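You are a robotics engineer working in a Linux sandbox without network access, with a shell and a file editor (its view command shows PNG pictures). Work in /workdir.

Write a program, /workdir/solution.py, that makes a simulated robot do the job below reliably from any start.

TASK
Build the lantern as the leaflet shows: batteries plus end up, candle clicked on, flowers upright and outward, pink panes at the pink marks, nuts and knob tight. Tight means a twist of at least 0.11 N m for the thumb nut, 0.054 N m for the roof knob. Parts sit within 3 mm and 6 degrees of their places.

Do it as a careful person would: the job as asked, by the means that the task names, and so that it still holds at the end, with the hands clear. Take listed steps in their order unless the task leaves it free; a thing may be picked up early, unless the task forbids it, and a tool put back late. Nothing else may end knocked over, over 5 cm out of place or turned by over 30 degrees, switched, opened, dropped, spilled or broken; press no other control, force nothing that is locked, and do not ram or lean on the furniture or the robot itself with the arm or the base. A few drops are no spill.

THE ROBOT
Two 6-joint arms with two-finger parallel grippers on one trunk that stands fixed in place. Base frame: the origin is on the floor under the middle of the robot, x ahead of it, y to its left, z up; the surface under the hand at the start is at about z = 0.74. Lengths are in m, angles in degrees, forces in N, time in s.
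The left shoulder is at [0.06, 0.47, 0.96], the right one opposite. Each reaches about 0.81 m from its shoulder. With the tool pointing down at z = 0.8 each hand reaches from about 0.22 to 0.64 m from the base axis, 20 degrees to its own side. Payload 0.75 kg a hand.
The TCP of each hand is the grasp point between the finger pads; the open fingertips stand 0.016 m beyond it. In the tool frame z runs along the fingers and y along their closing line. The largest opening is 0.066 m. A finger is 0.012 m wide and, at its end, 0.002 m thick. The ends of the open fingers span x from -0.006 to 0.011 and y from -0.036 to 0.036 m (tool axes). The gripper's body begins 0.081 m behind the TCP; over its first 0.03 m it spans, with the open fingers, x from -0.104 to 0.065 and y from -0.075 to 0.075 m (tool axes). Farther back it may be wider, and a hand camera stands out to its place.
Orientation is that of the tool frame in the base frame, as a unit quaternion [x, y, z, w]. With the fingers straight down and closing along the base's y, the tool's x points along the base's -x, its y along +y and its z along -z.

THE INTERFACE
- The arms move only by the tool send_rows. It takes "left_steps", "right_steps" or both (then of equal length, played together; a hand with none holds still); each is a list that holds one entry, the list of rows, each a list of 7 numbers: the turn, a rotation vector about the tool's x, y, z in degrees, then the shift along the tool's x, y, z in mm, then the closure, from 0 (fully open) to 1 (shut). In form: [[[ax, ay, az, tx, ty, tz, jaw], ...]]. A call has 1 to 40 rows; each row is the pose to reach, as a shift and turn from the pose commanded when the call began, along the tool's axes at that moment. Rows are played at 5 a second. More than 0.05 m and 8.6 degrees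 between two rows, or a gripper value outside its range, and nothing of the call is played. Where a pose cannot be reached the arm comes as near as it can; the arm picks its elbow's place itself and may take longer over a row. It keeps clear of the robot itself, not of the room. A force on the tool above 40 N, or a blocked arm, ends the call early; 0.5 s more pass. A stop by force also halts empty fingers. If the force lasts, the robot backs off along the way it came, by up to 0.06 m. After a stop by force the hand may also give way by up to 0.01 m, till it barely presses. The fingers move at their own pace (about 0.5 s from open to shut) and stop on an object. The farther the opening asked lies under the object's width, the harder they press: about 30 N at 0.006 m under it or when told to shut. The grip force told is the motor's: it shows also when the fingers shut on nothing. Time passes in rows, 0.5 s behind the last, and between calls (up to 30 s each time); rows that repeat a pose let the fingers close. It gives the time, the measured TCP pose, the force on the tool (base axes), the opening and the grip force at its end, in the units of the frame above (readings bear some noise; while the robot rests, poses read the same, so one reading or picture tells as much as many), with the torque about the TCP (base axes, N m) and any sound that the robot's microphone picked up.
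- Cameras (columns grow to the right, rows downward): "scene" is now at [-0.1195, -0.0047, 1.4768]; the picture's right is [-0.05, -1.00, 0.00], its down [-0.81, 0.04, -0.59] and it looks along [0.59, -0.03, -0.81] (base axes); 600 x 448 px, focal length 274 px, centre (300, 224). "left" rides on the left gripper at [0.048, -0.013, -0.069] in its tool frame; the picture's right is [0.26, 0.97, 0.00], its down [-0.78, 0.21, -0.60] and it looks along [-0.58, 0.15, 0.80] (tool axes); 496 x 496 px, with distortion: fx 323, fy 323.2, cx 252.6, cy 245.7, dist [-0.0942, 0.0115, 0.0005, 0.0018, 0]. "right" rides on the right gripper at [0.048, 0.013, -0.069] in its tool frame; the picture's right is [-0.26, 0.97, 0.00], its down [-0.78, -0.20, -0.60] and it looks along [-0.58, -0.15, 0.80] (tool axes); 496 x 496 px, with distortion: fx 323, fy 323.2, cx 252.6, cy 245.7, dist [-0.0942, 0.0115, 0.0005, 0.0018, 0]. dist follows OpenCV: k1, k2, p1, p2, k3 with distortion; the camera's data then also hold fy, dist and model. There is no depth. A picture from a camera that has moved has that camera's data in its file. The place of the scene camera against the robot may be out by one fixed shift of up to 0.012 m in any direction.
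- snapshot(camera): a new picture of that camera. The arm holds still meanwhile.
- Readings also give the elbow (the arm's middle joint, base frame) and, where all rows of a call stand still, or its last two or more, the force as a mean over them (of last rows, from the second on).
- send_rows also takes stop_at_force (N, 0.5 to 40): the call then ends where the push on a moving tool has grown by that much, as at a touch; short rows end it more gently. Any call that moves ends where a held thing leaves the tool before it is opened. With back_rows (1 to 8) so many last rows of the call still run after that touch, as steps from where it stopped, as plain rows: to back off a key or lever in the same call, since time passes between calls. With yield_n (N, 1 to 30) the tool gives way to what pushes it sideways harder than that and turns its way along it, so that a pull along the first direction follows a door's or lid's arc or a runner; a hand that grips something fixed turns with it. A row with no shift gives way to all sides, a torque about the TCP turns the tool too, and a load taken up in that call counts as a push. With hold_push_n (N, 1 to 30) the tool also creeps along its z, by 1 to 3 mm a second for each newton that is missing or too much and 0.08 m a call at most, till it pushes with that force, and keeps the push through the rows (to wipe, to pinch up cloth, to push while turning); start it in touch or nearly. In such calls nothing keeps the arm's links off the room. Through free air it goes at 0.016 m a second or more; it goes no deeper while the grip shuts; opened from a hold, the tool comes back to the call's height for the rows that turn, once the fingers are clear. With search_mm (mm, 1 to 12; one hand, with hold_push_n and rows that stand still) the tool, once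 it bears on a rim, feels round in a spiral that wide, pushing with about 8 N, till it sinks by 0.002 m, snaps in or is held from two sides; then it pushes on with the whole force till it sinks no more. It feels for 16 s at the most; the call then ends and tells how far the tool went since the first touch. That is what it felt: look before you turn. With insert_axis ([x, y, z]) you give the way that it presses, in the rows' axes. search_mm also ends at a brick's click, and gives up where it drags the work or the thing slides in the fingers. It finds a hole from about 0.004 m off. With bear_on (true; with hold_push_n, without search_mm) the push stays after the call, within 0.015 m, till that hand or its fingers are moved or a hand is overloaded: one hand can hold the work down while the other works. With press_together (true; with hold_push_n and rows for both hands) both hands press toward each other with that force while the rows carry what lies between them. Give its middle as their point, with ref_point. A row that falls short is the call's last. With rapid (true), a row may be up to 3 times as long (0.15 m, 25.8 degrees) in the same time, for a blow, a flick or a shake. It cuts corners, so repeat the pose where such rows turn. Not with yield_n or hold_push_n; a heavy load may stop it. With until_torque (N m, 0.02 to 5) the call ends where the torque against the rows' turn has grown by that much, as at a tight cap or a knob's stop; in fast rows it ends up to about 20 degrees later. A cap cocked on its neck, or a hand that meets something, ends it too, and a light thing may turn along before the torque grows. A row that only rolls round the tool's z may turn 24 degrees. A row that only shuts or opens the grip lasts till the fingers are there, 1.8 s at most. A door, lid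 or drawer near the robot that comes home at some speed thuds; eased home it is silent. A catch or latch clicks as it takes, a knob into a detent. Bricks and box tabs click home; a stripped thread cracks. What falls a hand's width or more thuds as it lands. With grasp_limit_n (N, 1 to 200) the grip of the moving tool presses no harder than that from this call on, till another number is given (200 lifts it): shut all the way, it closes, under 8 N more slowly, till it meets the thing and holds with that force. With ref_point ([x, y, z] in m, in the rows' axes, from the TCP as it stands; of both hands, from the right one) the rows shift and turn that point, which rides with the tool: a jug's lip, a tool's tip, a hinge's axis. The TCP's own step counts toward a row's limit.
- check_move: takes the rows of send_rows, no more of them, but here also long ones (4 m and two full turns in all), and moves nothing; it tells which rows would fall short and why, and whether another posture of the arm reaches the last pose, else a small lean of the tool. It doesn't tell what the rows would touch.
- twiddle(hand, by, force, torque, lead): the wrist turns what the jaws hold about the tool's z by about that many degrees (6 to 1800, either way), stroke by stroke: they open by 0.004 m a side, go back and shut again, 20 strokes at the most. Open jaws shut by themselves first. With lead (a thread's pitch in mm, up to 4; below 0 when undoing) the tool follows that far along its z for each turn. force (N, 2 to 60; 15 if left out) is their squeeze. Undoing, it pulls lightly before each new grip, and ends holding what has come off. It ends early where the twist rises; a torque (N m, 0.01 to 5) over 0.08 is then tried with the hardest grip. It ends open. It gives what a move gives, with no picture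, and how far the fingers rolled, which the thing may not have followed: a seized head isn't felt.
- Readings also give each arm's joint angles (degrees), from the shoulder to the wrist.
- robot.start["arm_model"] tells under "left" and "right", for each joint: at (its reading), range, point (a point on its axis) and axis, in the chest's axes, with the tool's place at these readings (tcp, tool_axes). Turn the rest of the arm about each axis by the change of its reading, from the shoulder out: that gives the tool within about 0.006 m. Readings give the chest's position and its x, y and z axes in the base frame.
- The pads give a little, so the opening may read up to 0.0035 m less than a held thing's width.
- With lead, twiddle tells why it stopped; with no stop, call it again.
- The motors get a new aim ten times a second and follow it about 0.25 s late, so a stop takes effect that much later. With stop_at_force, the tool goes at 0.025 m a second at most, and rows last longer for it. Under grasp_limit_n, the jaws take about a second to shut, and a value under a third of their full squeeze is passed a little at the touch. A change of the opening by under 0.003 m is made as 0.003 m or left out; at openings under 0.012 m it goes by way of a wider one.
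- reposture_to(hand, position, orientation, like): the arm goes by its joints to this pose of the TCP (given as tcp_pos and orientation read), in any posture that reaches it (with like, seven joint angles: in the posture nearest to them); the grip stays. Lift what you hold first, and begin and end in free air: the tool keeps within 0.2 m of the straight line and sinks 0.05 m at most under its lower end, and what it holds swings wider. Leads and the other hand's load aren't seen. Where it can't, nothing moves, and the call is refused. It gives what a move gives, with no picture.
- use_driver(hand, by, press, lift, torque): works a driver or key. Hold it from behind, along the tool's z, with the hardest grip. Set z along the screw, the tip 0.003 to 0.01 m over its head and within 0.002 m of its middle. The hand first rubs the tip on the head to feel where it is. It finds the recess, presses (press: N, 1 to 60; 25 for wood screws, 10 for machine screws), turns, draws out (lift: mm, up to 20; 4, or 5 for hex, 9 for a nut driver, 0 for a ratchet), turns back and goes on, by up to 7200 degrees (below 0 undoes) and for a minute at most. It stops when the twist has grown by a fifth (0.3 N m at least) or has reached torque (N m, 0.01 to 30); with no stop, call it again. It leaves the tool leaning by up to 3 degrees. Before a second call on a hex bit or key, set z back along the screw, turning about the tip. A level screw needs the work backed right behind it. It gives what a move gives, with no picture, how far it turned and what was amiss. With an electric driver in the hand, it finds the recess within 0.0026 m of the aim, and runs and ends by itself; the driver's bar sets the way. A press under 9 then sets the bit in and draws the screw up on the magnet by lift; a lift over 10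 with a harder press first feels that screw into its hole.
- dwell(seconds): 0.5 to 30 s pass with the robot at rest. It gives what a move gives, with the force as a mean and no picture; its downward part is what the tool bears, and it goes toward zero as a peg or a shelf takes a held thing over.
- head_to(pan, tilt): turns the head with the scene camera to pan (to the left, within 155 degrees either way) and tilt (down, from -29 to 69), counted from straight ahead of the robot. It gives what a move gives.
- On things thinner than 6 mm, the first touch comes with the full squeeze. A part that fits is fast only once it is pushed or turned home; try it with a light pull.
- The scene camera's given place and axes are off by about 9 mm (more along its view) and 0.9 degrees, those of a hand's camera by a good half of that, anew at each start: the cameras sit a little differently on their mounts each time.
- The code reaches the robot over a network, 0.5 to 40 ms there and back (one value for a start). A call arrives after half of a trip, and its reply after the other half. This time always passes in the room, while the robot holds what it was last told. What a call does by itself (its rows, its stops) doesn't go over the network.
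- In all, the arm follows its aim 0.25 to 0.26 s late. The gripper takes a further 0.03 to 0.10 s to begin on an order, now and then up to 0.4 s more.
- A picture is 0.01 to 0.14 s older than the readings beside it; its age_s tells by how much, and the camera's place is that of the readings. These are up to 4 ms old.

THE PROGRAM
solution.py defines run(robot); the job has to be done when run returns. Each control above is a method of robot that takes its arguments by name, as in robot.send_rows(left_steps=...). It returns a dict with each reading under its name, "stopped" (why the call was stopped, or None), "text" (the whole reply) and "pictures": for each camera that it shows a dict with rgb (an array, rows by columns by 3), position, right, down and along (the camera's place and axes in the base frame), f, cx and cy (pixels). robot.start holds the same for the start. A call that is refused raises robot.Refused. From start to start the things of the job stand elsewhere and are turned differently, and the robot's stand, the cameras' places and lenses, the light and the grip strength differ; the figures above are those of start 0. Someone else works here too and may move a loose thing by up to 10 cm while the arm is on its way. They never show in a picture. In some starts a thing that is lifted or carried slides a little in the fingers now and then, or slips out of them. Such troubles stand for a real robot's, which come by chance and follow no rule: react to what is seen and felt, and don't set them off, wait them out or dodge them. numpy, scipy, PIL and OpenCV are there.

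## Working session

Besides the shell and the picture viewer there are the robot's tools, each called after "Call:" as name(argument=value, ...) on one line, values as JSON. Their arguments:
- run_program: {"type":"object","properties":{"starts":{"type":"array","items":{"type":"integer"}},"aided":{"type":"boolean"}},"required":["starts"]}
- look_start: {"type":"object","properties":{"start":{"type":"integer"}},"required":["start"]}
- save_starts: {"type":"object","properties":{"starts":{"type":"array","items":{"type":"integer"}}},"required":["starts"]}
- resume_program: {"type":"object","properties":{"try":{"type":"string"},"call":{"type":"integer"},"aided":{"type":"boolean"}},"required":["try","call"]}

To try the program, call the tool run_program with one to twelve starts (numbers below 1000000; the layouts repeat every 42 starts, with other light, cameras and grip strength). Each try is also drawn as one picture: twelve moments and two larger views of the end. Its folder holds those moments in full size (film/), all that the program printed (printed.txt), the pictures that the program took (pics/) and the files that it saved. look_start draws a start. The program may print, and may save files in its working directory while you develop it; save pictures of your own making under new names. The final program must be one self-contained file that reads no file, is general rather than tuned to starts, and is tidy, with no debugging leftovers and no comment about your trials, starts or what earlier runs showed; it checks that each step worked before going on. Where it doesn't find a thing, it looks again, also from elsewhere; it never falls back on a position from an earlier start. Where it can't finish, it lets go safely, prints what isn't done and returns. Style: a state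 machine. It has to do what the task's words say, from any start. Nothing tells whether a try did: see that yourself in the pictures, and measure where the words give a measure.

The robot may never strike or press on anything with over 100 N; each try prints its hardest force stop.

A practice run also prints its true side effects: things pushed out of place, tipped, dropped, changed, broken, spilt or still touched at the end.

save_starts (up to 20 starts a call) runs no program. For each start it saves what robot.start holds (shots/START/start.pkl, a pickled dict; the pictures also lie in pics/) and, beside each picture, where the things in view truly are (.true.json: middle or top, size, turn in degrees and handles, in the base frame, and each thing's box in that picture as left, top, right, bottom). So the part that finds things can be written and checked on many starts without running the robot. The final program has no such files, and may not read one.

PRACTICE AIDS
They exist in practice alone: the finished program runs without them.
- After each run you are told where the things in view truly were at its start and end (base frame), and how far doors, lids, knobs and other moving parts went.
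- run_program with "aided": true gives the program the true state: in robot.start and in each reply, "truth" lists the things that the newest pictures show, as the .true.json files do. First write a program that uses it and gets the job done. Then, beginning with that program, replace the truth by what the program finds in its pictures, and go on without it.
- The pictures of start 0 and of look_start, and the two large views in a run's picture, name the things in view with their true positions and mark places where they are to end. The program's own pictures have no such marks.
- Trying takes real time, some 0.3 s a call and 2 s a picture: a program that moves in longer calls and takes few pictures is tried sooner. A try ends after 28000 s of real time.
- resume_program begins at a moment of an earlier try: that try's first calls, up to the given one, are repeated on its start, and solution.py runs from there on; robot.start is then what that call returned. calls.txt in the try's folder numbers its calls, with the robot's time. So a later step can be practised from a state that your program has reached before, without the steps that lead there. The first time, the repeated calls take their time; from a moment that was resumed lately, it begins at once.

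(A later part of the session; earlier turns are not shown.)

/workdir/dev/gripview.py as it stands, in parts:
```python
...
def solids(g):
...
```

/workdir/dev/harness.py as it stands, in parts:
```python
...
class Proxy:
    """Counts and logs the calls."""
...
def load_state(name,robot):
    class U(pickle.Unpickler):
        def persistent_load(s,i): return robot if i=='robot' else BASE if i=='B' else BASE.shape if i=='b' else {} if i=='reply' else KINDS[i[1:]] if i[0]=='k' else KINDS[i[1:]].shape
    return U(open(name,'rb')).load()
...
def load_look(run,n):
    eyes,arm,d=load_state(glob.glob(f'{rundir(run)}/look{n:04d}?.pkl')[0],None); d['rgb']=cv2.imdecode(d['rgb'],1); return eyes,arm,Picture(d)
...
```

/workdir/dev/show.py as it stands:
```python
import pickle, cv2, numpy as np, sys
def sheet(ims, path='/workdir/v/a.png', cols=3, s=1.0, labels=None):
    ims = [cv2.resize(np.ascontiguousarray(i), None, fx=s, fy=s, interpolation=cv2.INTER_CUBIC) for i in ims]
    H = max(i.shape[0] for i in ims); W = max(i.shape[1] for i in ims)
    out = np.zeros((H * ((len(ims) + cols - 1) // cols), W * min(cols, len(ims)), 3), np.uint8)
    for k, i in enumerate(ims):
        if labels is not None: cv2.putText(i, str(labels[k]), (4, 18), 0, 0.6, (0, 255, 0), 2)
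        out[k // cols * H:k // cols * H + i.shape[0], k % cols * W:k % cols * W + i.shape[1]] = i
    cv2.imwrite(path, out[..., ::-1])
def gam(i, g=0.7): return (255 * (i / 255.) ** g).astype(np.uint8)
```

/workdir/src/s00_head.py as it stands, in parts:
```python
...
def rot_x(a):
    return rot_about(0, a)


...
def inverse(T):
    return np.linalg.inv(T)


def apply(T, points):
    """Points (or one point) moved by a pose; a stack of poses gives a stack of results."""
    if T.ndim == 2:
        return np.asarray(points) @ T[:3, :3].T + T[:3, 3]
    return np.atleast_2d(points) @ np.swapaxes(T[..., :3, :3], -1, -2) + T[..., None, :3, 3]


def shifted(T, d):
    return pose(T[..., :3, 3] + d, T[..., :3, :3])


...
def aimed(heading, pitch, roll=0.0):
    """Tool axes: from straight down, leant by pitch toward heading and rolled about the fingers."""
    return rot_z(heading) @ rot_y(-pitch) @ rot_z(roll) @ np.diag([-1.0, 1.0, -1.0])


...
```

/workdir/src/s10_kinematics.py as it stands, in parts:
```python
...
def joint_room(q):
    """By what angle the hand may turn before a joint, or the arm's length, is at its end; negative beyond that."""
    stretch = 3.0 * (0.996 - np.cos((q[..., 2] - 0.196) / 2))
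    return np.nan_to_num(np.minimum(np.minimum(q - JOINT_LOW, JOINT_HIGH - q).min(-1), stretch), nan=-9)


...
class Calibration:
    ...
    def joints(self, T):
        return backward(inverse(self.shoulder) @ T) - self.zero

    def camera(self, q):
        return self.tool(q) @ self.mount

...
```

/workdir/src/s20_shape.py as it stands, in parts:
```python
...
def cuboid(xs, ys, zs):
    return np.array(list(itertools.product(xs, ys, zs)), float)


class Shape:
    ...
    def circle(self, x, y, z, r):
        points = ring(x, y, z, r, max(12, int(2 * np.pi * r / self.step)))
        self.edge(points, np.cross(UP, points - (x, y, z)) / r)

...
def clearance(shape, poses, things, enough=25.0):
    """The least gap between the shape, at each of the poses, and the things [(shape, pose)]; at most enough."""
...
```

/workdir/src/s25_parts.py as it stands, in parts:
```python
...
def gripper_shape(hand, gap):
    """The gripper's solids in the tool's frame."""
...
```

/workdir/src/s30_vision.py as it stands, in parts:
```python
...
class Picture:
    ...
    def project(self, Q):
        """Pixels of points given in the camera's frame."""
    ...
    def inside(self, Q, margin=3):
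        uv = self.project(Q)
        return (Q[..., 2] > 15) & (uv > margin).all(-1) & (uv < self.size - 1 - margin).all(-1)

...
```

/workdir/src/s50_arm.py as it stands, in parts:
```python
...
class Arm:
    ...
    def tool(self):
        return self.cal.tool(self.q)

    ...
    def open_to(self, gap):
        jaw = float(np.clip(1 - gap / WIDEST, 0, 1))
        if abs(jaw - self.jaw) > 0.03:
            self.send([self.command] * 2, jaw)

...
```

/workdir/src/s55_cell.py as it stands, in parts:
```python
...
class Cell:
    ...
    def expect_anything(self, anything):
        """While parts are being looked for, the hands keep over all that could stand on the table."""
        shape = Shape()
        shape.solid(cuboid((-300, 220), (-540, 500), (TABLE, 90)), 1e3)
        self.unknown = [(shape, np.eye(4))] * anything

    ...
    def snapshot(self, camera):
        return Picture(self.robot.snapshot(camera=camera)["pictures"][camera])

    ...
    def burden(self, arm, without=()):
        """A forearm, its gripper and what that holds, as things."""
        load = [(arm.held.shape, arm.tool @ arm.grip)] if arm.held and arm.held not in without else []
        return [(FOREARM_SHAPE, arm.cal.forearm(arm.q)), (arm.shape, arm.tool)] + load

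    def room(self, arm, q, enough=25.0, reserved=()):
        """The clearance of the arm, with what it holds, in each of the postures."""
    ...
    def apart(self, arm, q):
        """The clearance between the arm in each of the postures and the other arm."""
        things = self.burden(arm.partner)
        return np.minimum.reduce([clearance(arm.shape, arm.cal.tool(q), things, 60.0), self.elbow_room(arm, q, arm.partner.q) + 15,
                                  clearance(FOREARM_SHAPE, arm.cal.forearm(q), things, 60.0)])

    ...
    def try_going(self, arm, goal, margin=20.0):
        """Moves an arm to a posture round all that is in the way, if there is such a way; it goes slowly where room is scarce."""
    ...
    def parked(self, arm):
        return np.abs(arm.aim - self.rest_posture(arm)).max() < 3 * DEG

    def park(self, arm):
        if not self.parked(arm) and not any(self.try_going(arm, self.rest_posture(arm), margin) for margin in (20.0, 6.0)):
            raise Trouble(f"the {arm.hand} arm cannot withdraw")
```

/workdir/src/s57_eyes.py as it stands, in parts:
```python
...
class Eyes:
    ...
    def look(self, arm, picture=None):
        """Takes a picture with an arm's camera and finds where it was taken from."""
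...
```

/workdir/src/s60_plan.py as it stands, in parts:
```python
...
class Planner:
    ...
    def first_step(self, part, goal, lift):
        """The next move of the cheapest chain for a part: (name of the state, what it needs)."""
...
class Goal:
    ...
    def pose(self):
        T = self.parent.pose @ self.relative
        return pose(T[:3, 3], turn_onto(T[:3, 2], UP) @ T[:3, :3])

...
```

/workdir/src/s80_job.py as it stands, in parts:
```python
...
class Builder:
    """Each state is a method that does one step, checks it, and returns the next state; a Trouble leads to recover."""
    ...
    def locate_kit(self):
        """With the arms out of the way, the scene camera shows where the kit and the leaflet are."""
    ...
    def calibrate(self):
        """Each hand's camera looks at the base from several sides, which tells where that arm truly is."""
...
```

```bash
cd /workdir/runs; f(){ grep -v "^  seen" $1/printed.txt | cut -c1-170; }; f 038_start1 | sed -n 10,50p; echo -----; f 038_start7 | sed -n 10,115p | grep -v "^\[.*\(plan\|choose\|inspect\|advance\)\|time\|before grasp\|approach"
```

```text
  cal right {'kit': 63, 'racks': 70, 'base': 67}
  cal right {'kit': 55, 'racks': 74, 'base': 65}
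[30] search 
  searched 6 16 []
[64] choose 
  time 119 cpu 42
[64] inspect battery holder
[70] plan battery holder
  chain 4.9 place right
[70] pick battery holder
  before grasp 0.71 277 [ 0.03  0.4  -0.04 -0.31 -0.19  0.17]
  approach miss [-0.21  0.5  -0.01]
  gap 21.1 of 21.8
  in hand [0.66] [ 0.31 -0.03  0.19  0.31 -0.07 -0.41] wide [{'r': 87, 'b': None}] [ 0.13 -1.17 -0.05]
[80] plan battery holder
  chain 2.98 place right
[80] place battery holder
  in hand [0.53 0.46] [-0.35  0.11  0.03 -0.36  0.38  0.18]  [{'r': None, 'b': 77}, {'r': 83, 'b': 63}] [ 0.07 -0.95 -0.05]
  hover miss [ 0.29 -0.27  2.52] [-0.98  0.36  0.  ]
  entered [0.4  0.46 6.24]
  entered [1.14 1.12 7.32]
  entered [1.   0.6  7.62]
  in hand [0.52 0.46] [0.39 0.12 0.35 0.19 0.08 0.57]  [{'r': None, 'b': 74}, {'r': 85, 'b': 63}] [ 0.75 -1.16 -0.48]
  hover miss [ 0.35 -0.5   1.9 ] [0.07 0.73 0.  ]
  entered [2.04 1.49 6.94]
  entered [3.3  1.67 8.18]
  entered [ 0.43 -0.3   8.52]
  in hand [0.52 0.42] [-0.01  0.14  0.02  0.14  0.01  0.15]  [{'r': None, 'b': 76}, {'r': 84, 'b': 62}] [ 1.02 -1.65 -0.95]
  hover miss [1.93 0.98 4.23] [-5.22 -0.09 -0.  ]
  entered [3.24 1.6  8.35]
  entered [-0.81 -0.82  8.85]
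  entered [-0.23  0.49  8.03]
  in hand [0.53 0.46] [-0.13 -0.15 -0.11  0.03 -0.01  0.01]  [{'r': None, 'b': 75}, {'r': 86, 'b': 63}] [ 1.37 -1.97 -1.3 ]
  hover miss [0.65 0.32 2.57] [0.66 2.1  0.  ]
  entered [3.97 3.89 6.99]
  entered [2.76 1.05 8.09]
  entered [ 1.35 -1.13  8.83]
  in hand [0.52 0.46] [ 0.07  0.14  0.22 -0.06  0.12 -0.04]  [{'r': None, 'b': 76}, {'r': 85, 'b': 62}] [ 1.08 -1.33 -0.92]
  hover miss [ 3.56 -0.72  3.29] [-5.66  3.74  0.  ]
  entered [4.   1.03 7.37]
  entered [1.53 0.79 8.57]
-----
[24] search 
  searched 6 12 []
  chain 3.3 place right
[56] pick battery holder
  gap 21.1 of 21.8
  in hand [0.64] [-0.57  0.01 -0.22  0.37 -0.07  0.16] wide [{'r': None, 'b': None}] [0.13 0.05 0.04]
  chain 3.12 place right
[66] place battery holder
  in hand [0.65 0.64] [ 0.45 -0.08  0.07  0.22 -0.    0.08] wide [{'r': None, 'b': 72}, {'r': 89, 'b': 69}] [0.12 0.18 0.01]
  hover miss [ 2.25 -1.07  2.58] [-10.91   8.18   0.  ]
  entered [2.34 0.78 6.79]
  entered [-1.25  0.33  4.73]
  entered [-2.01  0.32  0.25]
  in hand [0.67 0.68] [ 0.04  0.11 -0.42  0.01  0.11  0.03] wide [{'r': None, 'b': 73}, {'r': 89, 'b': 71}] [ 0.34  3.48 -0.09]
  hover miss [ 3.4  -1.76  0.68] [-8.26  7.48  0.  ]
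  entered [ 0.86 -0.06  0.38]
  entered [1.49 0.18 0.59]
  entered [ 1.09 -0.12  0.54]
  in hand [0.66 0.66] [-0.03  0.02  0.19 -0.05  0.17  0.  ] wide [{'r': None, 'b': 73}, {'r': 89, 'b': 73}] [ 0.98  6.87 -0.05]
  hover miss [ 1.06 -2.93 -1.14] [-7.5   6.28  0.  ]
  entered [2.27 1.33 0.44]
  entered [-0.29  1.05  0.69]
  entered [-2.08  0.72  0.37]
  in hand [0.66 0.64] [-0.04  0.16 -0.16 -0.06  0.17 -0.07] wide [{'r': None, 'b': 76}, {'r': 88, 'b': 72}] [ 2.31 10.18 -0.12]
  hover miss [ 0.98 -0.96  0.74] [-5.85  2.51  0.  ]
  entered [-0.37  0.42  0.45]
  entered [-0.11  0.71  0.43]
  entered [-0.43 -0.02  0.46]
  in hand [0.66 0.67] [ 0.01  0.08 -0.09 -0.07  0.21 -0.07] wide [{'r': None, 'b': 76}, {'r': 89, 'b': 72}] [ 4.04 12.63  0.01]
  hover miss [ 2.93 -2.04  2.6 ] [-6.36  4.8   0.  ]
  entered [2.85 0.08 7.09]
  entered [0.53 0.14 4.82]
  entered [-3.51  0.58  1.3 ]
  in hand [0.67 0.7 ] [-0.04  0.01 -0.24  0.06  0.08 -0.01] wide [{'r': None, 'b': 74}, {'r': 88, 'b': 73}] [ 5.72 15.97  0.26]
  hover miss [ 3.13 -2.04 -1.74] [-5.66  7.18  0.  ]
  entered [4.59 1.36 0.58]
  entered [-1.17  1.91  0.52]
  entered [-1.28  1.84  0.63]
Trouble: the battery holder does not go in
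[139] recover battery holder
  in hand [0.68] [ 0.02 -0.14  0.23 -0.17  0.01  0.11] wide [{'r': None, 'b': 77}] [ 6.47 19.51 -0.36]
  chain 3.32 place right
[142] place battery holder
  in hand [0.68 0.67] [-0.06  0.18 -0.15  0.22 -0.07 -0.11] wide [{'r': None, 'b': 71}, {'r': 87, 'b': 73}] [ 6.71 19.75 -0.3 ]
Trouble: the right hand is held back by something
[153] recover battery holder
  in hand [0.68] [-0.12 -0.24  0.15  0.03  0.09  0.03] wide [{'r': None, 'b': 76}] [ 8.98 22.49 -0.17]
  chain 7.63 set_down right
[157] set_down battery holder
  in hand [0.67] [ 0.11  0.02  0.19 -0.13 -0.09 -0.03] wide [{'r': 61, 'b': None}] [ 8.91 22.4  -0.18]
  hover miss [1.14 1.84 5.04] [-1.39  2.9   0.  ]
  chain 2.19 place left
[179] pick battery holder
  gap 21.1 of 21.8
  in hand [0.64] [ 0.07  0.06  0.02 -0.46 -0.15 -0.02] wide [{'r': 75, 'b': 59}] [ 9.17 22.47 -0.23]
  chain 1.84 place left
[189] place battery holder
  in hand [0.57 0.57] [-0.46  0.31 -0.11  0.07  0.12  0.07] wide [{'r': None, 'b': 78}, {'r': 81, 'b': 68}] [ 8.99 22.59 -0.29]
  hover miss [ 0.9  -0.56  3.19] [-0.38 -2.38  0.  ]
  entered [-0.18 -0.31 -5.44]
  down [ 0.87 -0.78  0.14]
[207] verify battery holder
  seat (array([0.64, 0.72]), array([ 0.54,  0.28,  0.27, -0.19, -0.  ,  0.06]))
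  seated [ 0.69  0.09  0.27 -0.19 -0.    0.11] base [ 8.84 22.78 -0.34]
  chain 1.27 place right
[217] pick battery
  gap 12.6 of 14.0
  in hand [0.76] [-0.61 -0.25 -0.23  0.39  0.56 -0.2 ] wide [{'r': None, 'b': 21}] [ 8.92 22.74 -0.34]
  chain 1.38 place right
[228] place battery
  in hand [0.59 0.7 ] [ 0.46  0.07 -1.06 -0.38 -0.36  0.22] wide [{'r': None, 'b': 79}, {'r': 83, 'b': 65}] [ 8.83 22.67 -0.33]
  hover miss [-0.42  0.64 -0.42] [1.49 1.19 0.  ]
  entered [ 0.3   0.3  -8.94]
  down [-0.99 -1.33 17.68]
[243] verify battery
  seat (array([0.7 , 0.92]), array([-1.36, -0.28, -0.69, -0.08, -0.05,  0.  ]))
  seated [-1.26  0.14 -0.69 -0.08 -0.05  0.04] base [ 8.73 22.26 -0.37]
  chain 0.98 place left
[253] pick battery
```

```bash
cd /workdir/dev; ls ../runs/038_start1 ../runs/038_start7 | grep "look00[6-9]" | tr '\n' ' '; cat >> harness.py <<'E'

def solids_overlay(p,C,things,s=2,g=.6,col=(255,0,0)):
    im=cv2.resize(gam(p.rgb,g),None,fx=s,fy=s,interpolation=cv2.INTER_CUBIC)
    for shape,T in things:
        Q=apply(inverse(C)@T,shape.skin); Q=Q[p.inside(Q)]
        for u in p.project(Q): cv2.circle(im,tuple(np.int32((u*s+(s-1)/2)*16)),14,col,-1,16,4)
    return im
def view(run,n,s=1.6):
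    eyes,arm,p=load_look(run,n); cell=eyes.cell; p=eyes.look(arm,p)
    return solids_overlay(p,p.camera,[t for a in cell.arms for t in cell.burden(a)[1:]]+[(cell.base.shape,cell.base.pose)],s)
E
```

```text
look0061r.pkl look0064r.pkl look0067r.pkl look0070r.pkl look0074r.pkl look0080r.pkl look0086l.pkl look0088r.pkl look0096l.pkl look0097r.pkl look0060r.pkl look0066r.pkl look0072l.pkl look0074r.pkl look0084l.pkl look0085r.pkl look0095l.pkl look0096r.pkl 
```

```bash
cd /workdir/dev; cat > t.py <<'E'
from harness import *
sheet([view('038_start1',86),view('038_start1',88),view('038_start7',72),view('038_start7',74)],cols=2)
for r,c in(('038_start1',80),('038_start7',66)):
    b=load_state(f'/workdir/runs/{r}/ck{c}.pkl',None); cell=b.cell
    name,st=b.planner.first_step(b.part,b.goal,30); arm=st.arm
    print(st.cost,st.tool[:3,:],[clearance(arm.shape,shifted(st.tool,h*UP),[(cell.base.shape,cell.base.pose)]) for h in (0,6,12,18)])
E
python t.py
```

```text
2.9807555583962646 [[ 0.01  1.    0.01  0.08]
 [ 0.94 -0.01  0.34  3.73]
 [ 0.34  0.   -0.94 62.66]] [array([2.87]), array([4.9]), array([6.93]), array([7.32])]
3.1228527207962413 [[  0.    -1.    -0.01   0.2 ]
 [ -0.77  -0.01   0.64 -15.22]
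 [ -0.64   0.    -0.77  62.91]] [array([2.11]), array([2.11]), array([2.11]), array([2.11])]
```

View /workdir/v/a.png

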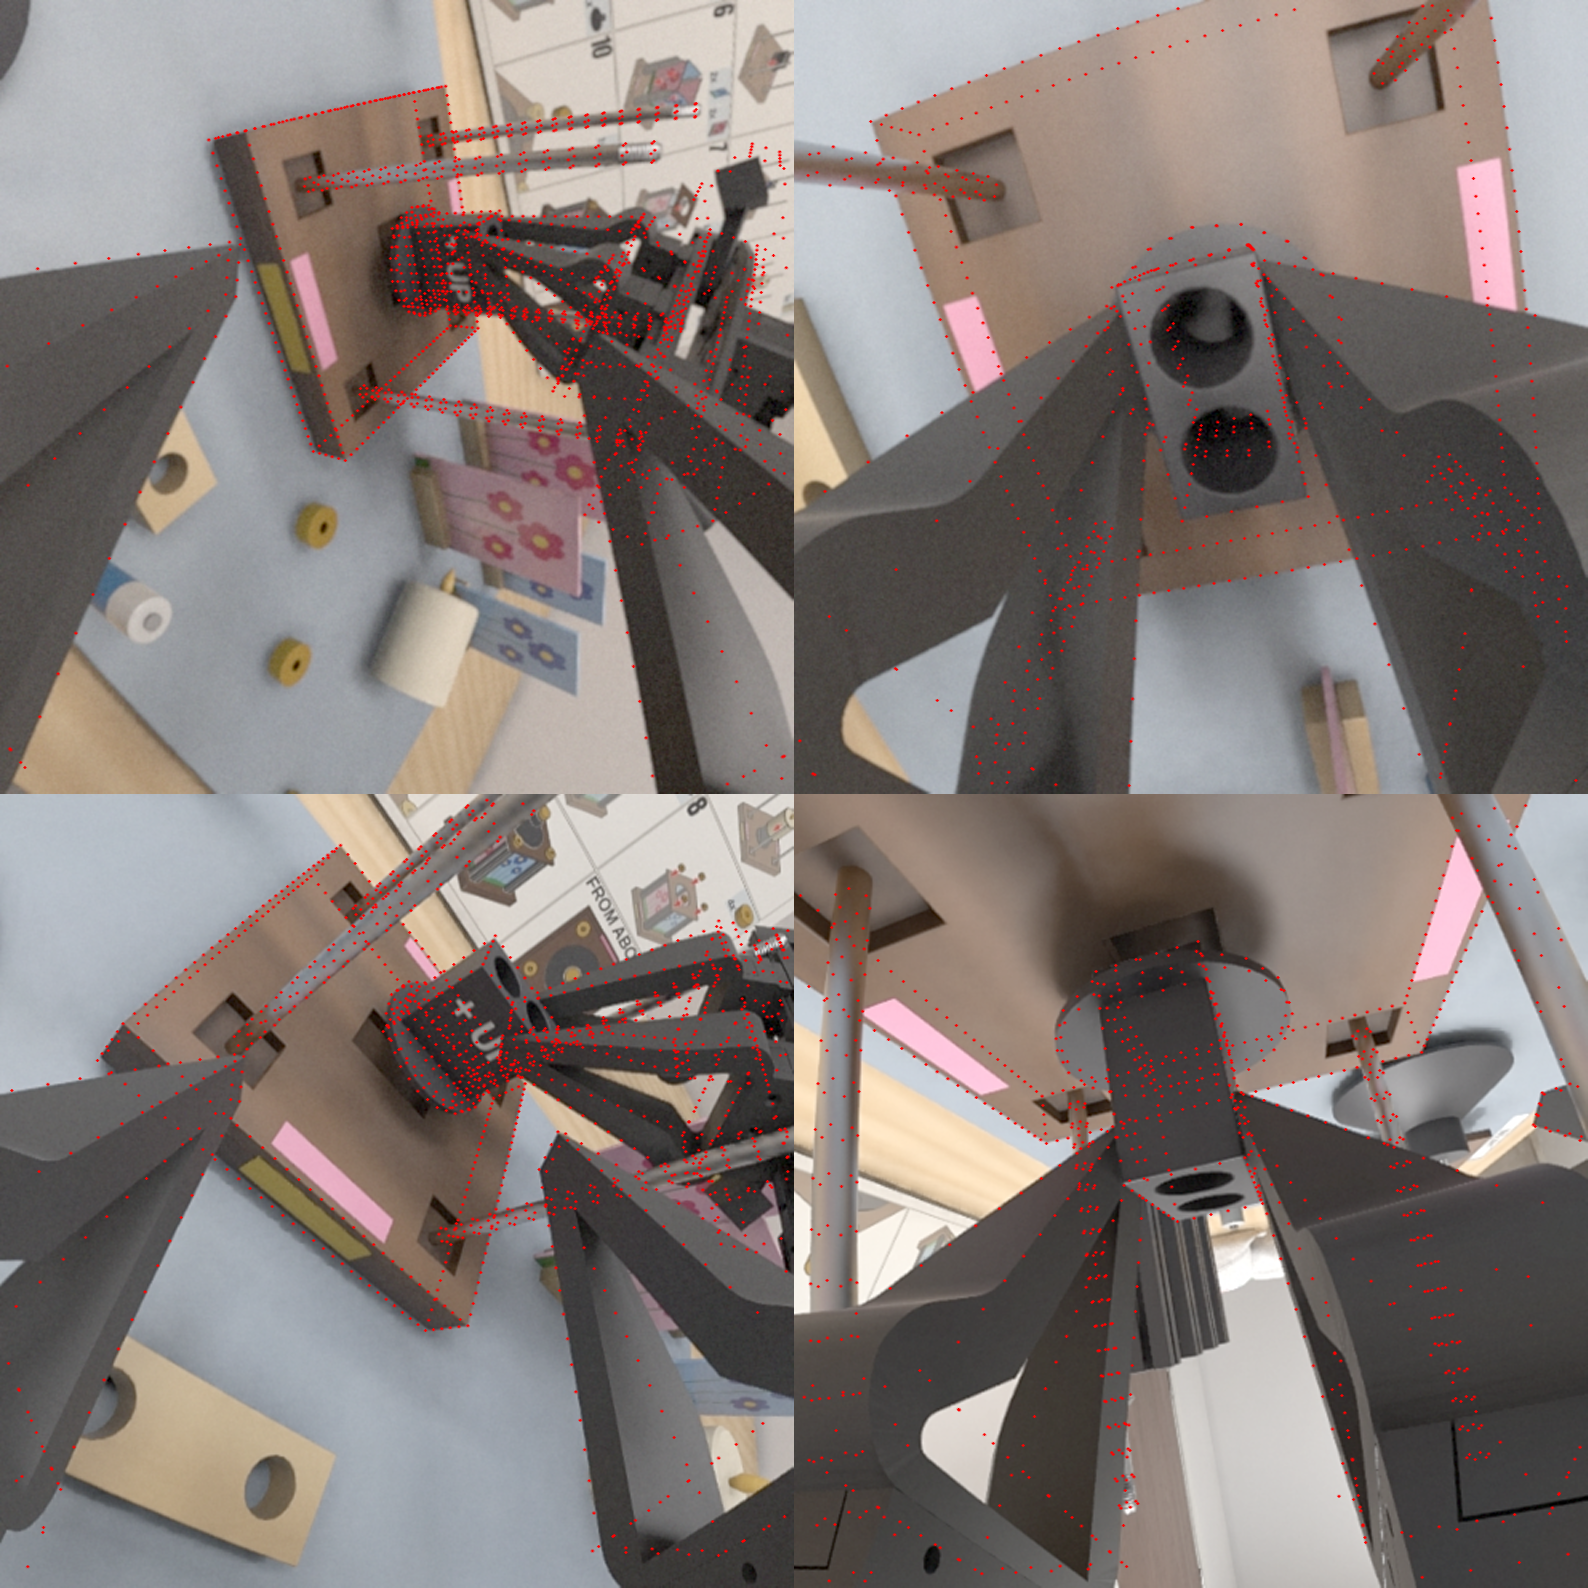

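```bash
cd /workdir/dev; cat > t.py <<'E'
from harness import *
import glob
# find looks that see the other gripper's body best
res=[]
for f in sorted(glob.glob('/workdir/runs/03[78]*/look*.pkl')):
    eyes,arm,d=load_state(f,None); o=arm.partner
    if eyes.cell.parked(o): continue
    C=arm.cal.camera(arm.q); Q=apply(inverse(C)@o.tool,cuboid((-25,25),(-75,75),(-81,-110)))
    uv=Q[:,:2]/Q[:,2:]
    if (Q[:,2]>30).all() and (np.abs(uv)<.7).mean()>.9:
        e=apply(inverse(o.tool),C[:3,3]); res.append((f.split('/')[-2],f[-9:-5],e.round(),uv.mean(0).round(1)))
for r in res: print(*r)
E
python t.py | awk 'NR%2==1' | head -40; cat gripview.py | head -20
```

```text
037_start1 0176 [ 28. 125.  51.] [-0.3  0.3]
038_start1 0169 [  99. -211.  -82.] [ 0.6 -0.1]
038_start1 0188 [ 103. -207.  -84.] [ 0.5 -0.1]
038_start1 0210 [ 100. -211.  -86.] [ 0.5 -0.1]
038_start1 0267 [  89. -218.  -85.] [ 0.6 -0.1]
038_start1 0289 [  90. -218.  -86.] [ 0.5 -0.1]
038_start1 0380 [  67. -241.  -36.] [0.4 0.2]
038_start1 0403 [  60. -248.  -38.] [0.4 0.2]
038_start1 0425 [  59. -249.  -44.] [0.4 0.1]
038_start1 0447 [  50. -241.  -47.] [0.4 0.1]
038_start1 0467 [  35. -191.  -24.] [-0.2  0.5]
038_start1 0489 [  29. -196.  -28.] [-0.2  0.5]
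038_start7 0149 [-129.  213.   -9.] [0.5 0.1]
038_start7 0244 [-57. 228. -57.] [-0.   0.5]
from fitkit import *
items=pickle.load(open('grip.pkl','rb'))
def solids(g):
    S=[]
    box=lambda x0,x1,y0,y1,z0,z1:[(x,y,z) for x in(x0,x1) for y in(y0,y1) for z in(z0,z1)]
    for s in(-1,1):
        f=lambda pts:[(x,s*(g/2+y),z) for x,y,z in pts]
        S.append(f([(-1.6,0,15.7),(8.2,0,15.7),(-1.6,1.7,15.7),(8.2,1.7,15.7),(-25,6.3,-49),(-25,30,-49),(21,6.8,-49),(21,30,-49)]))
        S.append(f(box(-25,25,0,30,-82,-49)))
    S.append(box(-28,28,-75,75,-130,-81)); S.append(box(-104,-28,-22,22,-130,-81)); S.append(box(28,65,-5,28,-100,-60))
    return S
ims=[]
for pic,C,g in [items[i] for i in eval(sys.argv[1])]:
    p=Picture(pic); im=cv2.resize(gam(p.rgb,0.5),None,fx=2,fy=2,interpolation=cv2.INTER_CUBIC)
    for s in solids(g*1e3):
        s=np.array(s)*MM; uv=p.project(apply(inverse(C),s)); hull=cv2.convexHull((uv*2+0.5).astype(np.int32)); cv2.polylines(im,[hull],True,(255,0,0),1)
    ims.append(im[0:640,150:850])
sheet(ims,cols=2)
```

```bash
cd /workdir/dev; cat > t.py <<'E'
from harness import *
ims=[]
for r,n in (('038_start1',467),('038_start7',244),('037_start1',176),('038_start1',425)):
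    eyes,arm,p=load_look(r,n); p=eyes.look(arm,p); o=arm.partner; s=3.
    im=cv2.resize(gam(p.rgb,.45),None,fx=s,fy=s,interpolation=cv2.INTER_CUBIC)
    for k,(pl,sk,_,_) in enumerate(o.shape.solids[4:]):
        uv=p.project(apply(inverse(p.camera)@o.tool,sk))
        for u in uv: cv2.circle(im,tuple(np.int32(u*s+1)),2,[(255,0,0),(0,255,0),(0,0,255),(255,255,0)][k],-1)
    c=p.project(apply(inverse(p.camera)@o.tool,np.array([-10,0,-100.])))*s; c=np.clip(c,400,1488-400).astype(int)
    ims.append(im[c[1]-400:c[1]+400,c[0]-400:c[0]+400])
sheet(ims,cols=2)
E
python t.py
```

```text
(no output)
```

View /workdir/v/a.png

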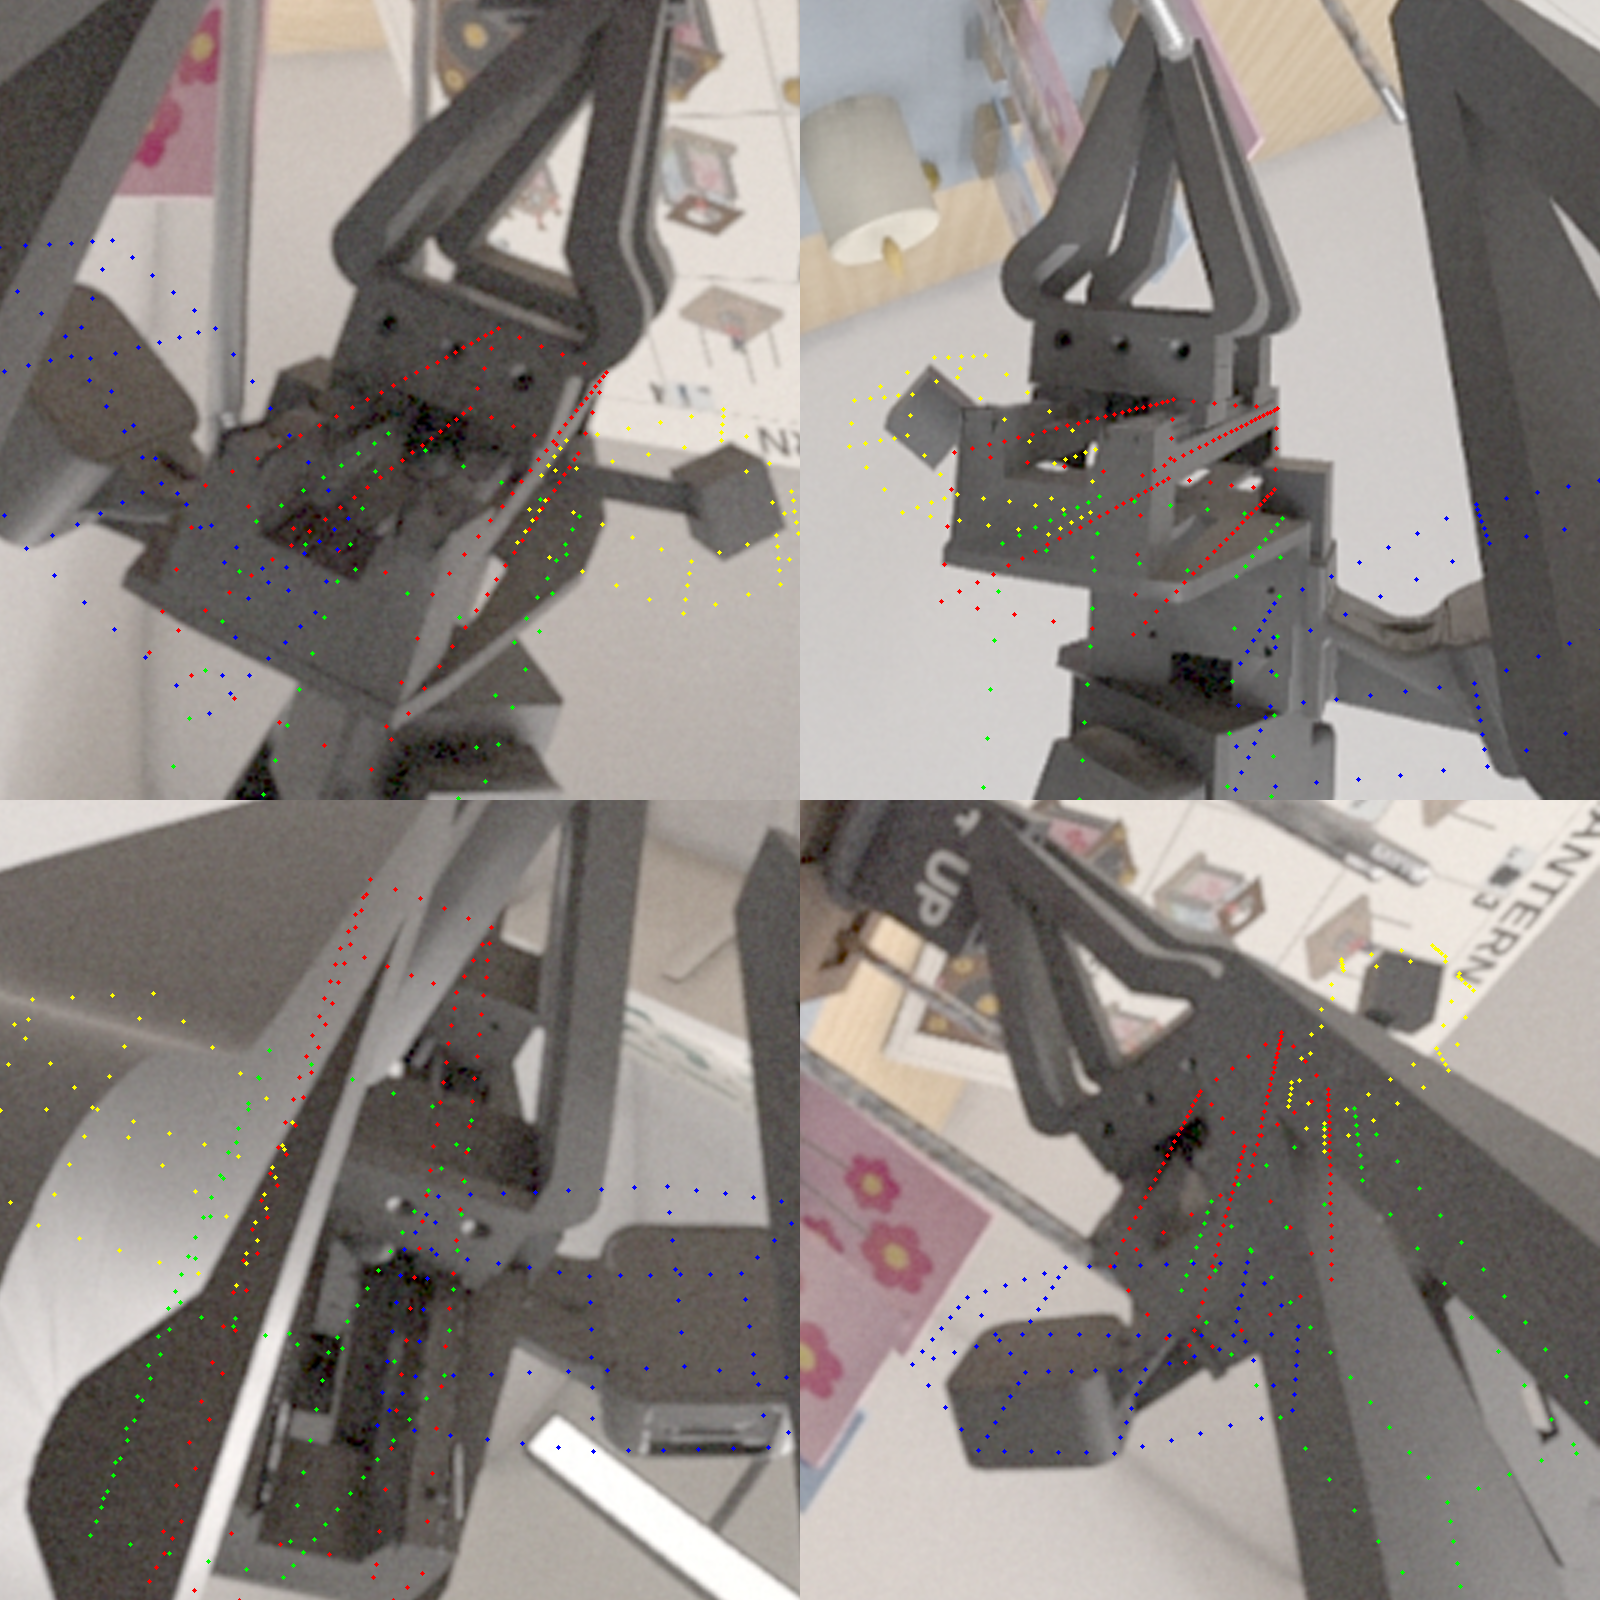

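```bash
cd /workdir; ls runs/038_start22 | grep ck | tr '\n' ' '; cp solution.py dev/sol_dev.py; cat > solution.py <<'E'
import sys; sys.path.insert(0, '/workdir/dev')
from harness import *
def run(robot):
    robot=Proxy(robot); b=Builder(robot); b.locate_kit(); b.calibrate(); cell=b.cell; cell.expect_anything(False)
    L,R=cell.arms; out=[]
    cell.park(R)
    for gap in (22,66):
      L.open_to(gap)
      for roll in range(-150,151,30 if gap<30 else 60):
        T=pose((-60,40,290),aimed(-55*DEG,80*DEG,0)); q=L.cal.joints(T); q[5]=roll*DEG
        if not cell.try_going(L,q): continue
        if not out:
            c=apply(L.tool,np.array([0,0,-85.])); best=None
            for h in range(0,360,10):
              for dip in range(-10,41,10):
                for r in range(0,360,30):
                    A=aimed(h*DEG,(90-dip)*DEG,r*DEG); C=pose(c-230*A[:,2],A@rot_x(-14*DEG)); qq=R.cal.joints(C@inverse(R.cal.mount))
                    cost=abs(A[:,2]@L.tool[:3,2])*3+abs(dip-25)/100
                    if joint_room(qq)>3*DEG and (best is None or cost<best[0]) and cell.room(R,qq[None])[0]>=25 and cell.apart(R,qq)[0]>55: best=cost,qq
            print(best); cell.try_going(R,best[1])
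        p=cell.snapshot('right'); out.append((p.cut(),inverse(L.tool)@R.cal.camera(R.q),L.gap))
    pickle.dump(out,open('grip.pkl','wb'))
E
```

```text
ck109.pkl ck123.pkl ck125.pkl ck133.pkl ck144.pkl ck159.pkl ck161.pkl ck170.pkl ck181.pkl ck24.pkl ck50.pkl ck56.pkl ck66.pkl ck85.pkl ck87.pkl ck96.pkl 
```

Call:
run_program(starts=[22])

```text
start 22: the program ran to its end; ended at 112 s after 83 calls; force stops 0; side effects: none; picture: runs/039_start22/film.png
truly, at the start (base frame, m): battery holder middle [0.405, -0.15, 0.774], turned -90.0 degrees; battery middle [0.304, -0.149, 0.776], turned 156.0 degrees; battery middle [0.308, 0.085, 0.776], turned 73.0 degrees; corner post middle [0.545, 0.15, 0.811], turned -90.0 degrees; corner post middle [0.545, 0.21, 0.811], turned -90.0 degrees; corner post middle [0.545, 0.27, 0.811], turned -90.0 degrees; corner post middle [0.545, 0.33, 0.811], turned -90.0 degrees; pink flower pane middle [0.553, -0.18, 0.807], turned -90.0 degrees; blue flower pane middle [0.553, -0.31, 0.807], turned -90.0 degrees; pink flower pane middle [0.483, -0.18, 0.807], turned -90.0 degrees; blue flower pane middle [0.483, -0.31, 0.807], turned -90.0 degrees; top frame middle [0.39, 0.3, 0.768], turned -90.0 degrees; lantern roof middle [0.407, 0.148, 0.778], turned 86.0 degrees; candle middle [0.401, -0.249, 0.778], turned -81.0 degrees; thumb nut middle [0.349, -0.085, 0.757], turned -34.0 degrees; thumb nut middle [0.284, -0.186, 0.757], turned 21.0 degrees
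truly, at the end (base frame, m): battery holder middle [0.405, -0.15, 0.774], turned -90.0 degrees; battery middle [0.304, -0.149, 0.776], turned 156.0 degrees; battery middle [0.308, 0.085, 0.776], turned 73.0 degrees; corner post middle [0.545, 0.15, 0.811], turned -90.0 degrees; corner post middle [0.545, 0.21, 0.811], turned -90.0 degrees; corner post middle [0.545, 0.27, 0.811], turned -90.0 degrees; corner post middle [0.545, 0.33, 0.811], turned -90.0 degrees; pink flower pane middle [0.553, -0.18, 0.807], turned -90.0 degrees; blue flower pane middle [0.553, -0.31, 0.807], turned -90.0 degrees; pink flower pane middle [0.483, -0.18, 0.807], turned -90.0 degrees; blue flower pane middle [0.483, -0.31, 0.807], turned -90.0 degrees; top frame middle [0.39, 0.3, 0.768], turned -90.0 degrees; lantern roof middle [0.407, 0.148, 0.778], turned 86.0 degrees; candle middle [0.401, -0.249, 0.778], turned -81.0 degrees; thumb nut middle [0.349, -0.085, 0.757], turned -34.0 degrees; thumb nut middle [0.284, -0.186, 0.757], turned 21.0 degrees
leaflet 0.82 [169.95 -14.08   0.25   0.01  -0.19   0.53]
  cal left {'kit': 63, 'racks': 82, 'base': 62}
  cal left {'kit': 60, 'racks': 83, 'base': 60}
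  cal left {'kit': 62, 'racks': 70, 'base': 64}
  cal right {'kit': 67, 'racks': 69, 'base': 66}
  cal right {'kit': 63, 'racks': 76, 'base': 69}
  cal right {'kit': 66, 'racks': 67, 'base': 70}
(np.float64(0.4944556151306897), array([ 1.54,  0.4 ,  1.88, -2.11,  1.31, -1.02]))
```

```bash
cd /workdir/dev; cp sol_dev.py ../solution.py; cat > t.py <<'E'
from harness import *
out=pickle.load(open('/workdir/runs/039_start22/grip.pkl','rb'))
for p,C,g in out: print(C[:3,3].round(),g,end='; ')
def rect(k,axis,off,s=3.):
    p,C,g=out[k]; u,z=np.meshgrid(np.arange(-115,115,1/s),np.arange(-200,30,1/s))
    Pn=np.zeros(u.shape+(3,)); Pn[...,axis]=u; Pn[...,1-axis]=off*np.sign(C[1-axis,3]); Pn[...,2]=z
    uv=p.project(apply(inverse(C),Pn.reshape(-1,3))).reshape(u.shape+(2,)).astype(np.float32)
    im=cv2.remap(gam(p.rgb,.5),uv[...,0],uv[...,1],cv2.INTER_CUBIC)
    for a in range(-100,101,20):
        x=int((a+115)*s); im[::4,x]=(255,0,0); cv2.putText(im,str(a),(x-12,14),0,.4,(0,255,0),1)
    for a in range(-180,21,20):
        y=int((a+200)*s); im[y,::4]=(255,0,0); cv2.putText(im,str(a),(2,y),0,.4,(0,255,0),1)
    cv2.putText(im,f'axis {axis} eye {C[:3,3].round()}',(60,680),0,.6,(0,255,0),2)
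    return im
E_=np.array([C[:3,3] for _,C,_ in out]); n=11
ks=[(np.argmax(E_[:n,1]),0,40),(np.argmin(E_[:n,1]),0,40),(np.argmax(E_[:n,0]),1,25),(np.argmin(E_[:n,0]),1,25)]
sheet([rect(*k) for k in ks],cols=2)
E
python t.py
```

```text
[-187. -130. -110.] 22.0; [-226.  -21. -110.] 22.0; [-206.   95. -110.] 22.0; [-132.  185. -111.] 22.0; [ -22.  226. -111.] 22.0; [  96.  206. -110.] 22.0; [ 185.  132. -112.] 22.0; [ 226.   21. -111.] 22.0; [ 206.  -95. -112.] 22.0; [ 132. -185. -111.] 22.0; [  22. -226. -112.] 22.0; [-185. -131. -110.] 65.5; [-206.   94. -111.] 65.5; [ -21.  225. -112.] 65.5; [ 184.  131. -112.] 65.5; [ 206.  -92. -111.] 65.5; [  22. -226. -112.] 65.5; 
```

View /workdir/v/a.png

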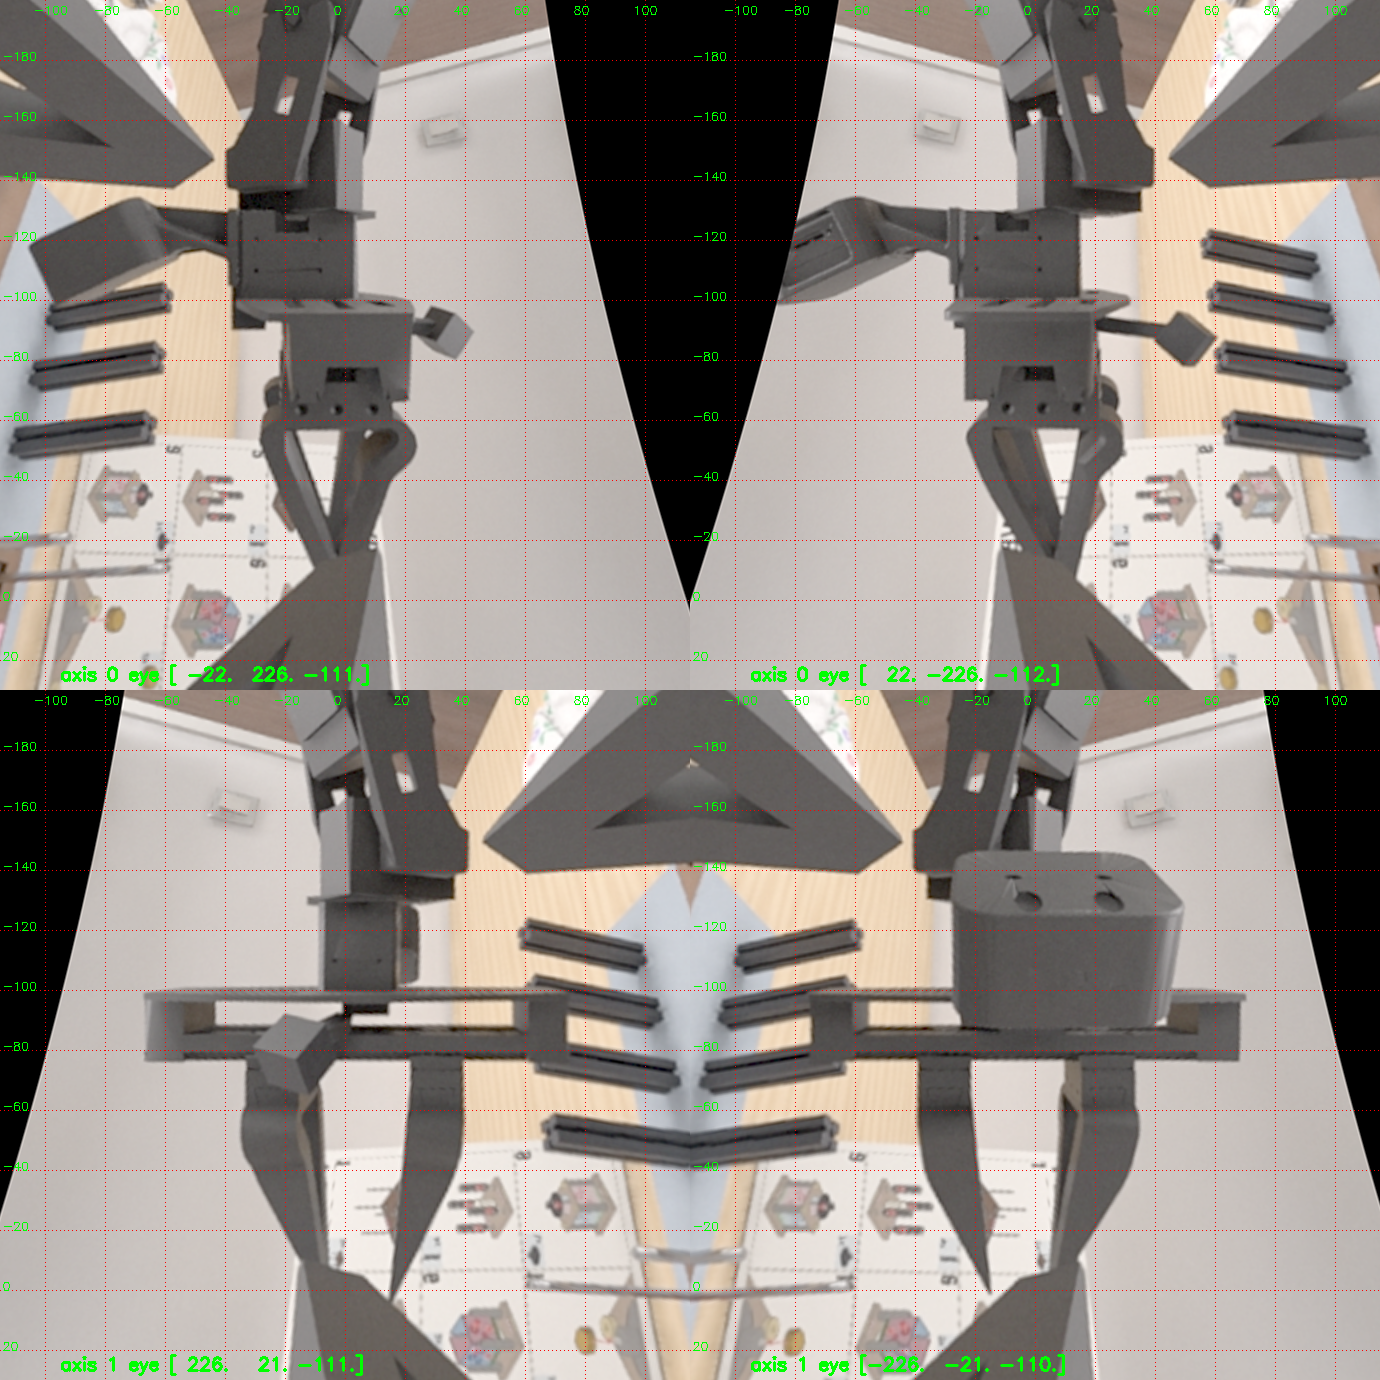

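```bash
cd /workdir/dev; cat > t.py <<'E'
from harness import *
out=pickle.load(open('/workdir/runs/039_start22/grip.pkl','rb'))[:11]
s=2.; ims=[]
for z in (-50,-70,-84,-92,-97,-101,-108,-118,-130,-142,-160,-180):
    x,y=np.meshgrid(np.arange(-120,80,1/s),np.arange(-90,90,1/s)); Pn=np.stack([x,y,0*x+z],-1).reshape(-1,3); v=0
    for p,C,g in out:
        uv=p.project(apply(inverse(C),Pn)).reshape(x.shape+(2,)).astype(np.float32)
        m=cv2.remap(p.rgb.max(2),uv[...,0],uv[...,1],cv2.INTER_LINEAR); v=v+(m>105)
    im=np.uint8(np.clip(v,0,3)*70)[...,None].repeat(3,2).copy()
    for a in range(-100,81,20): im[::4,min(int((a+120)*s),399)]=(255,0,0); cv2.putText(im,str(a),(int((a+120)*s)-12,12),0,.35,(0,255,0),1)
    for a in range(-80,81,20): im[int((a+90)*s),::4]=(255,0,0); cv2.putText(im,str(a),(2,int((a+90)*s)),0,.35,(0,255,0),1)
    sh=gripper_shape('left',22); ins=np.zeros(len(Pn),bool)
    for pl,*_ in sh.solids: ins|=(Pn@pl[:,:3].T+pl[:,3]).max(1)<0
    cv2.drawContours(im,cv2.findContours(np.uint8(ins.reshape(x.shape)),0,1)[0],-1,(0,160,255),1)
    cv2.putText(im,f'z {z}',(300,350),0,.6,(255,255,0),2); ims.append(im)
sheet(ims,cols=4)
E
python t.py
```

```text
(no output)
```

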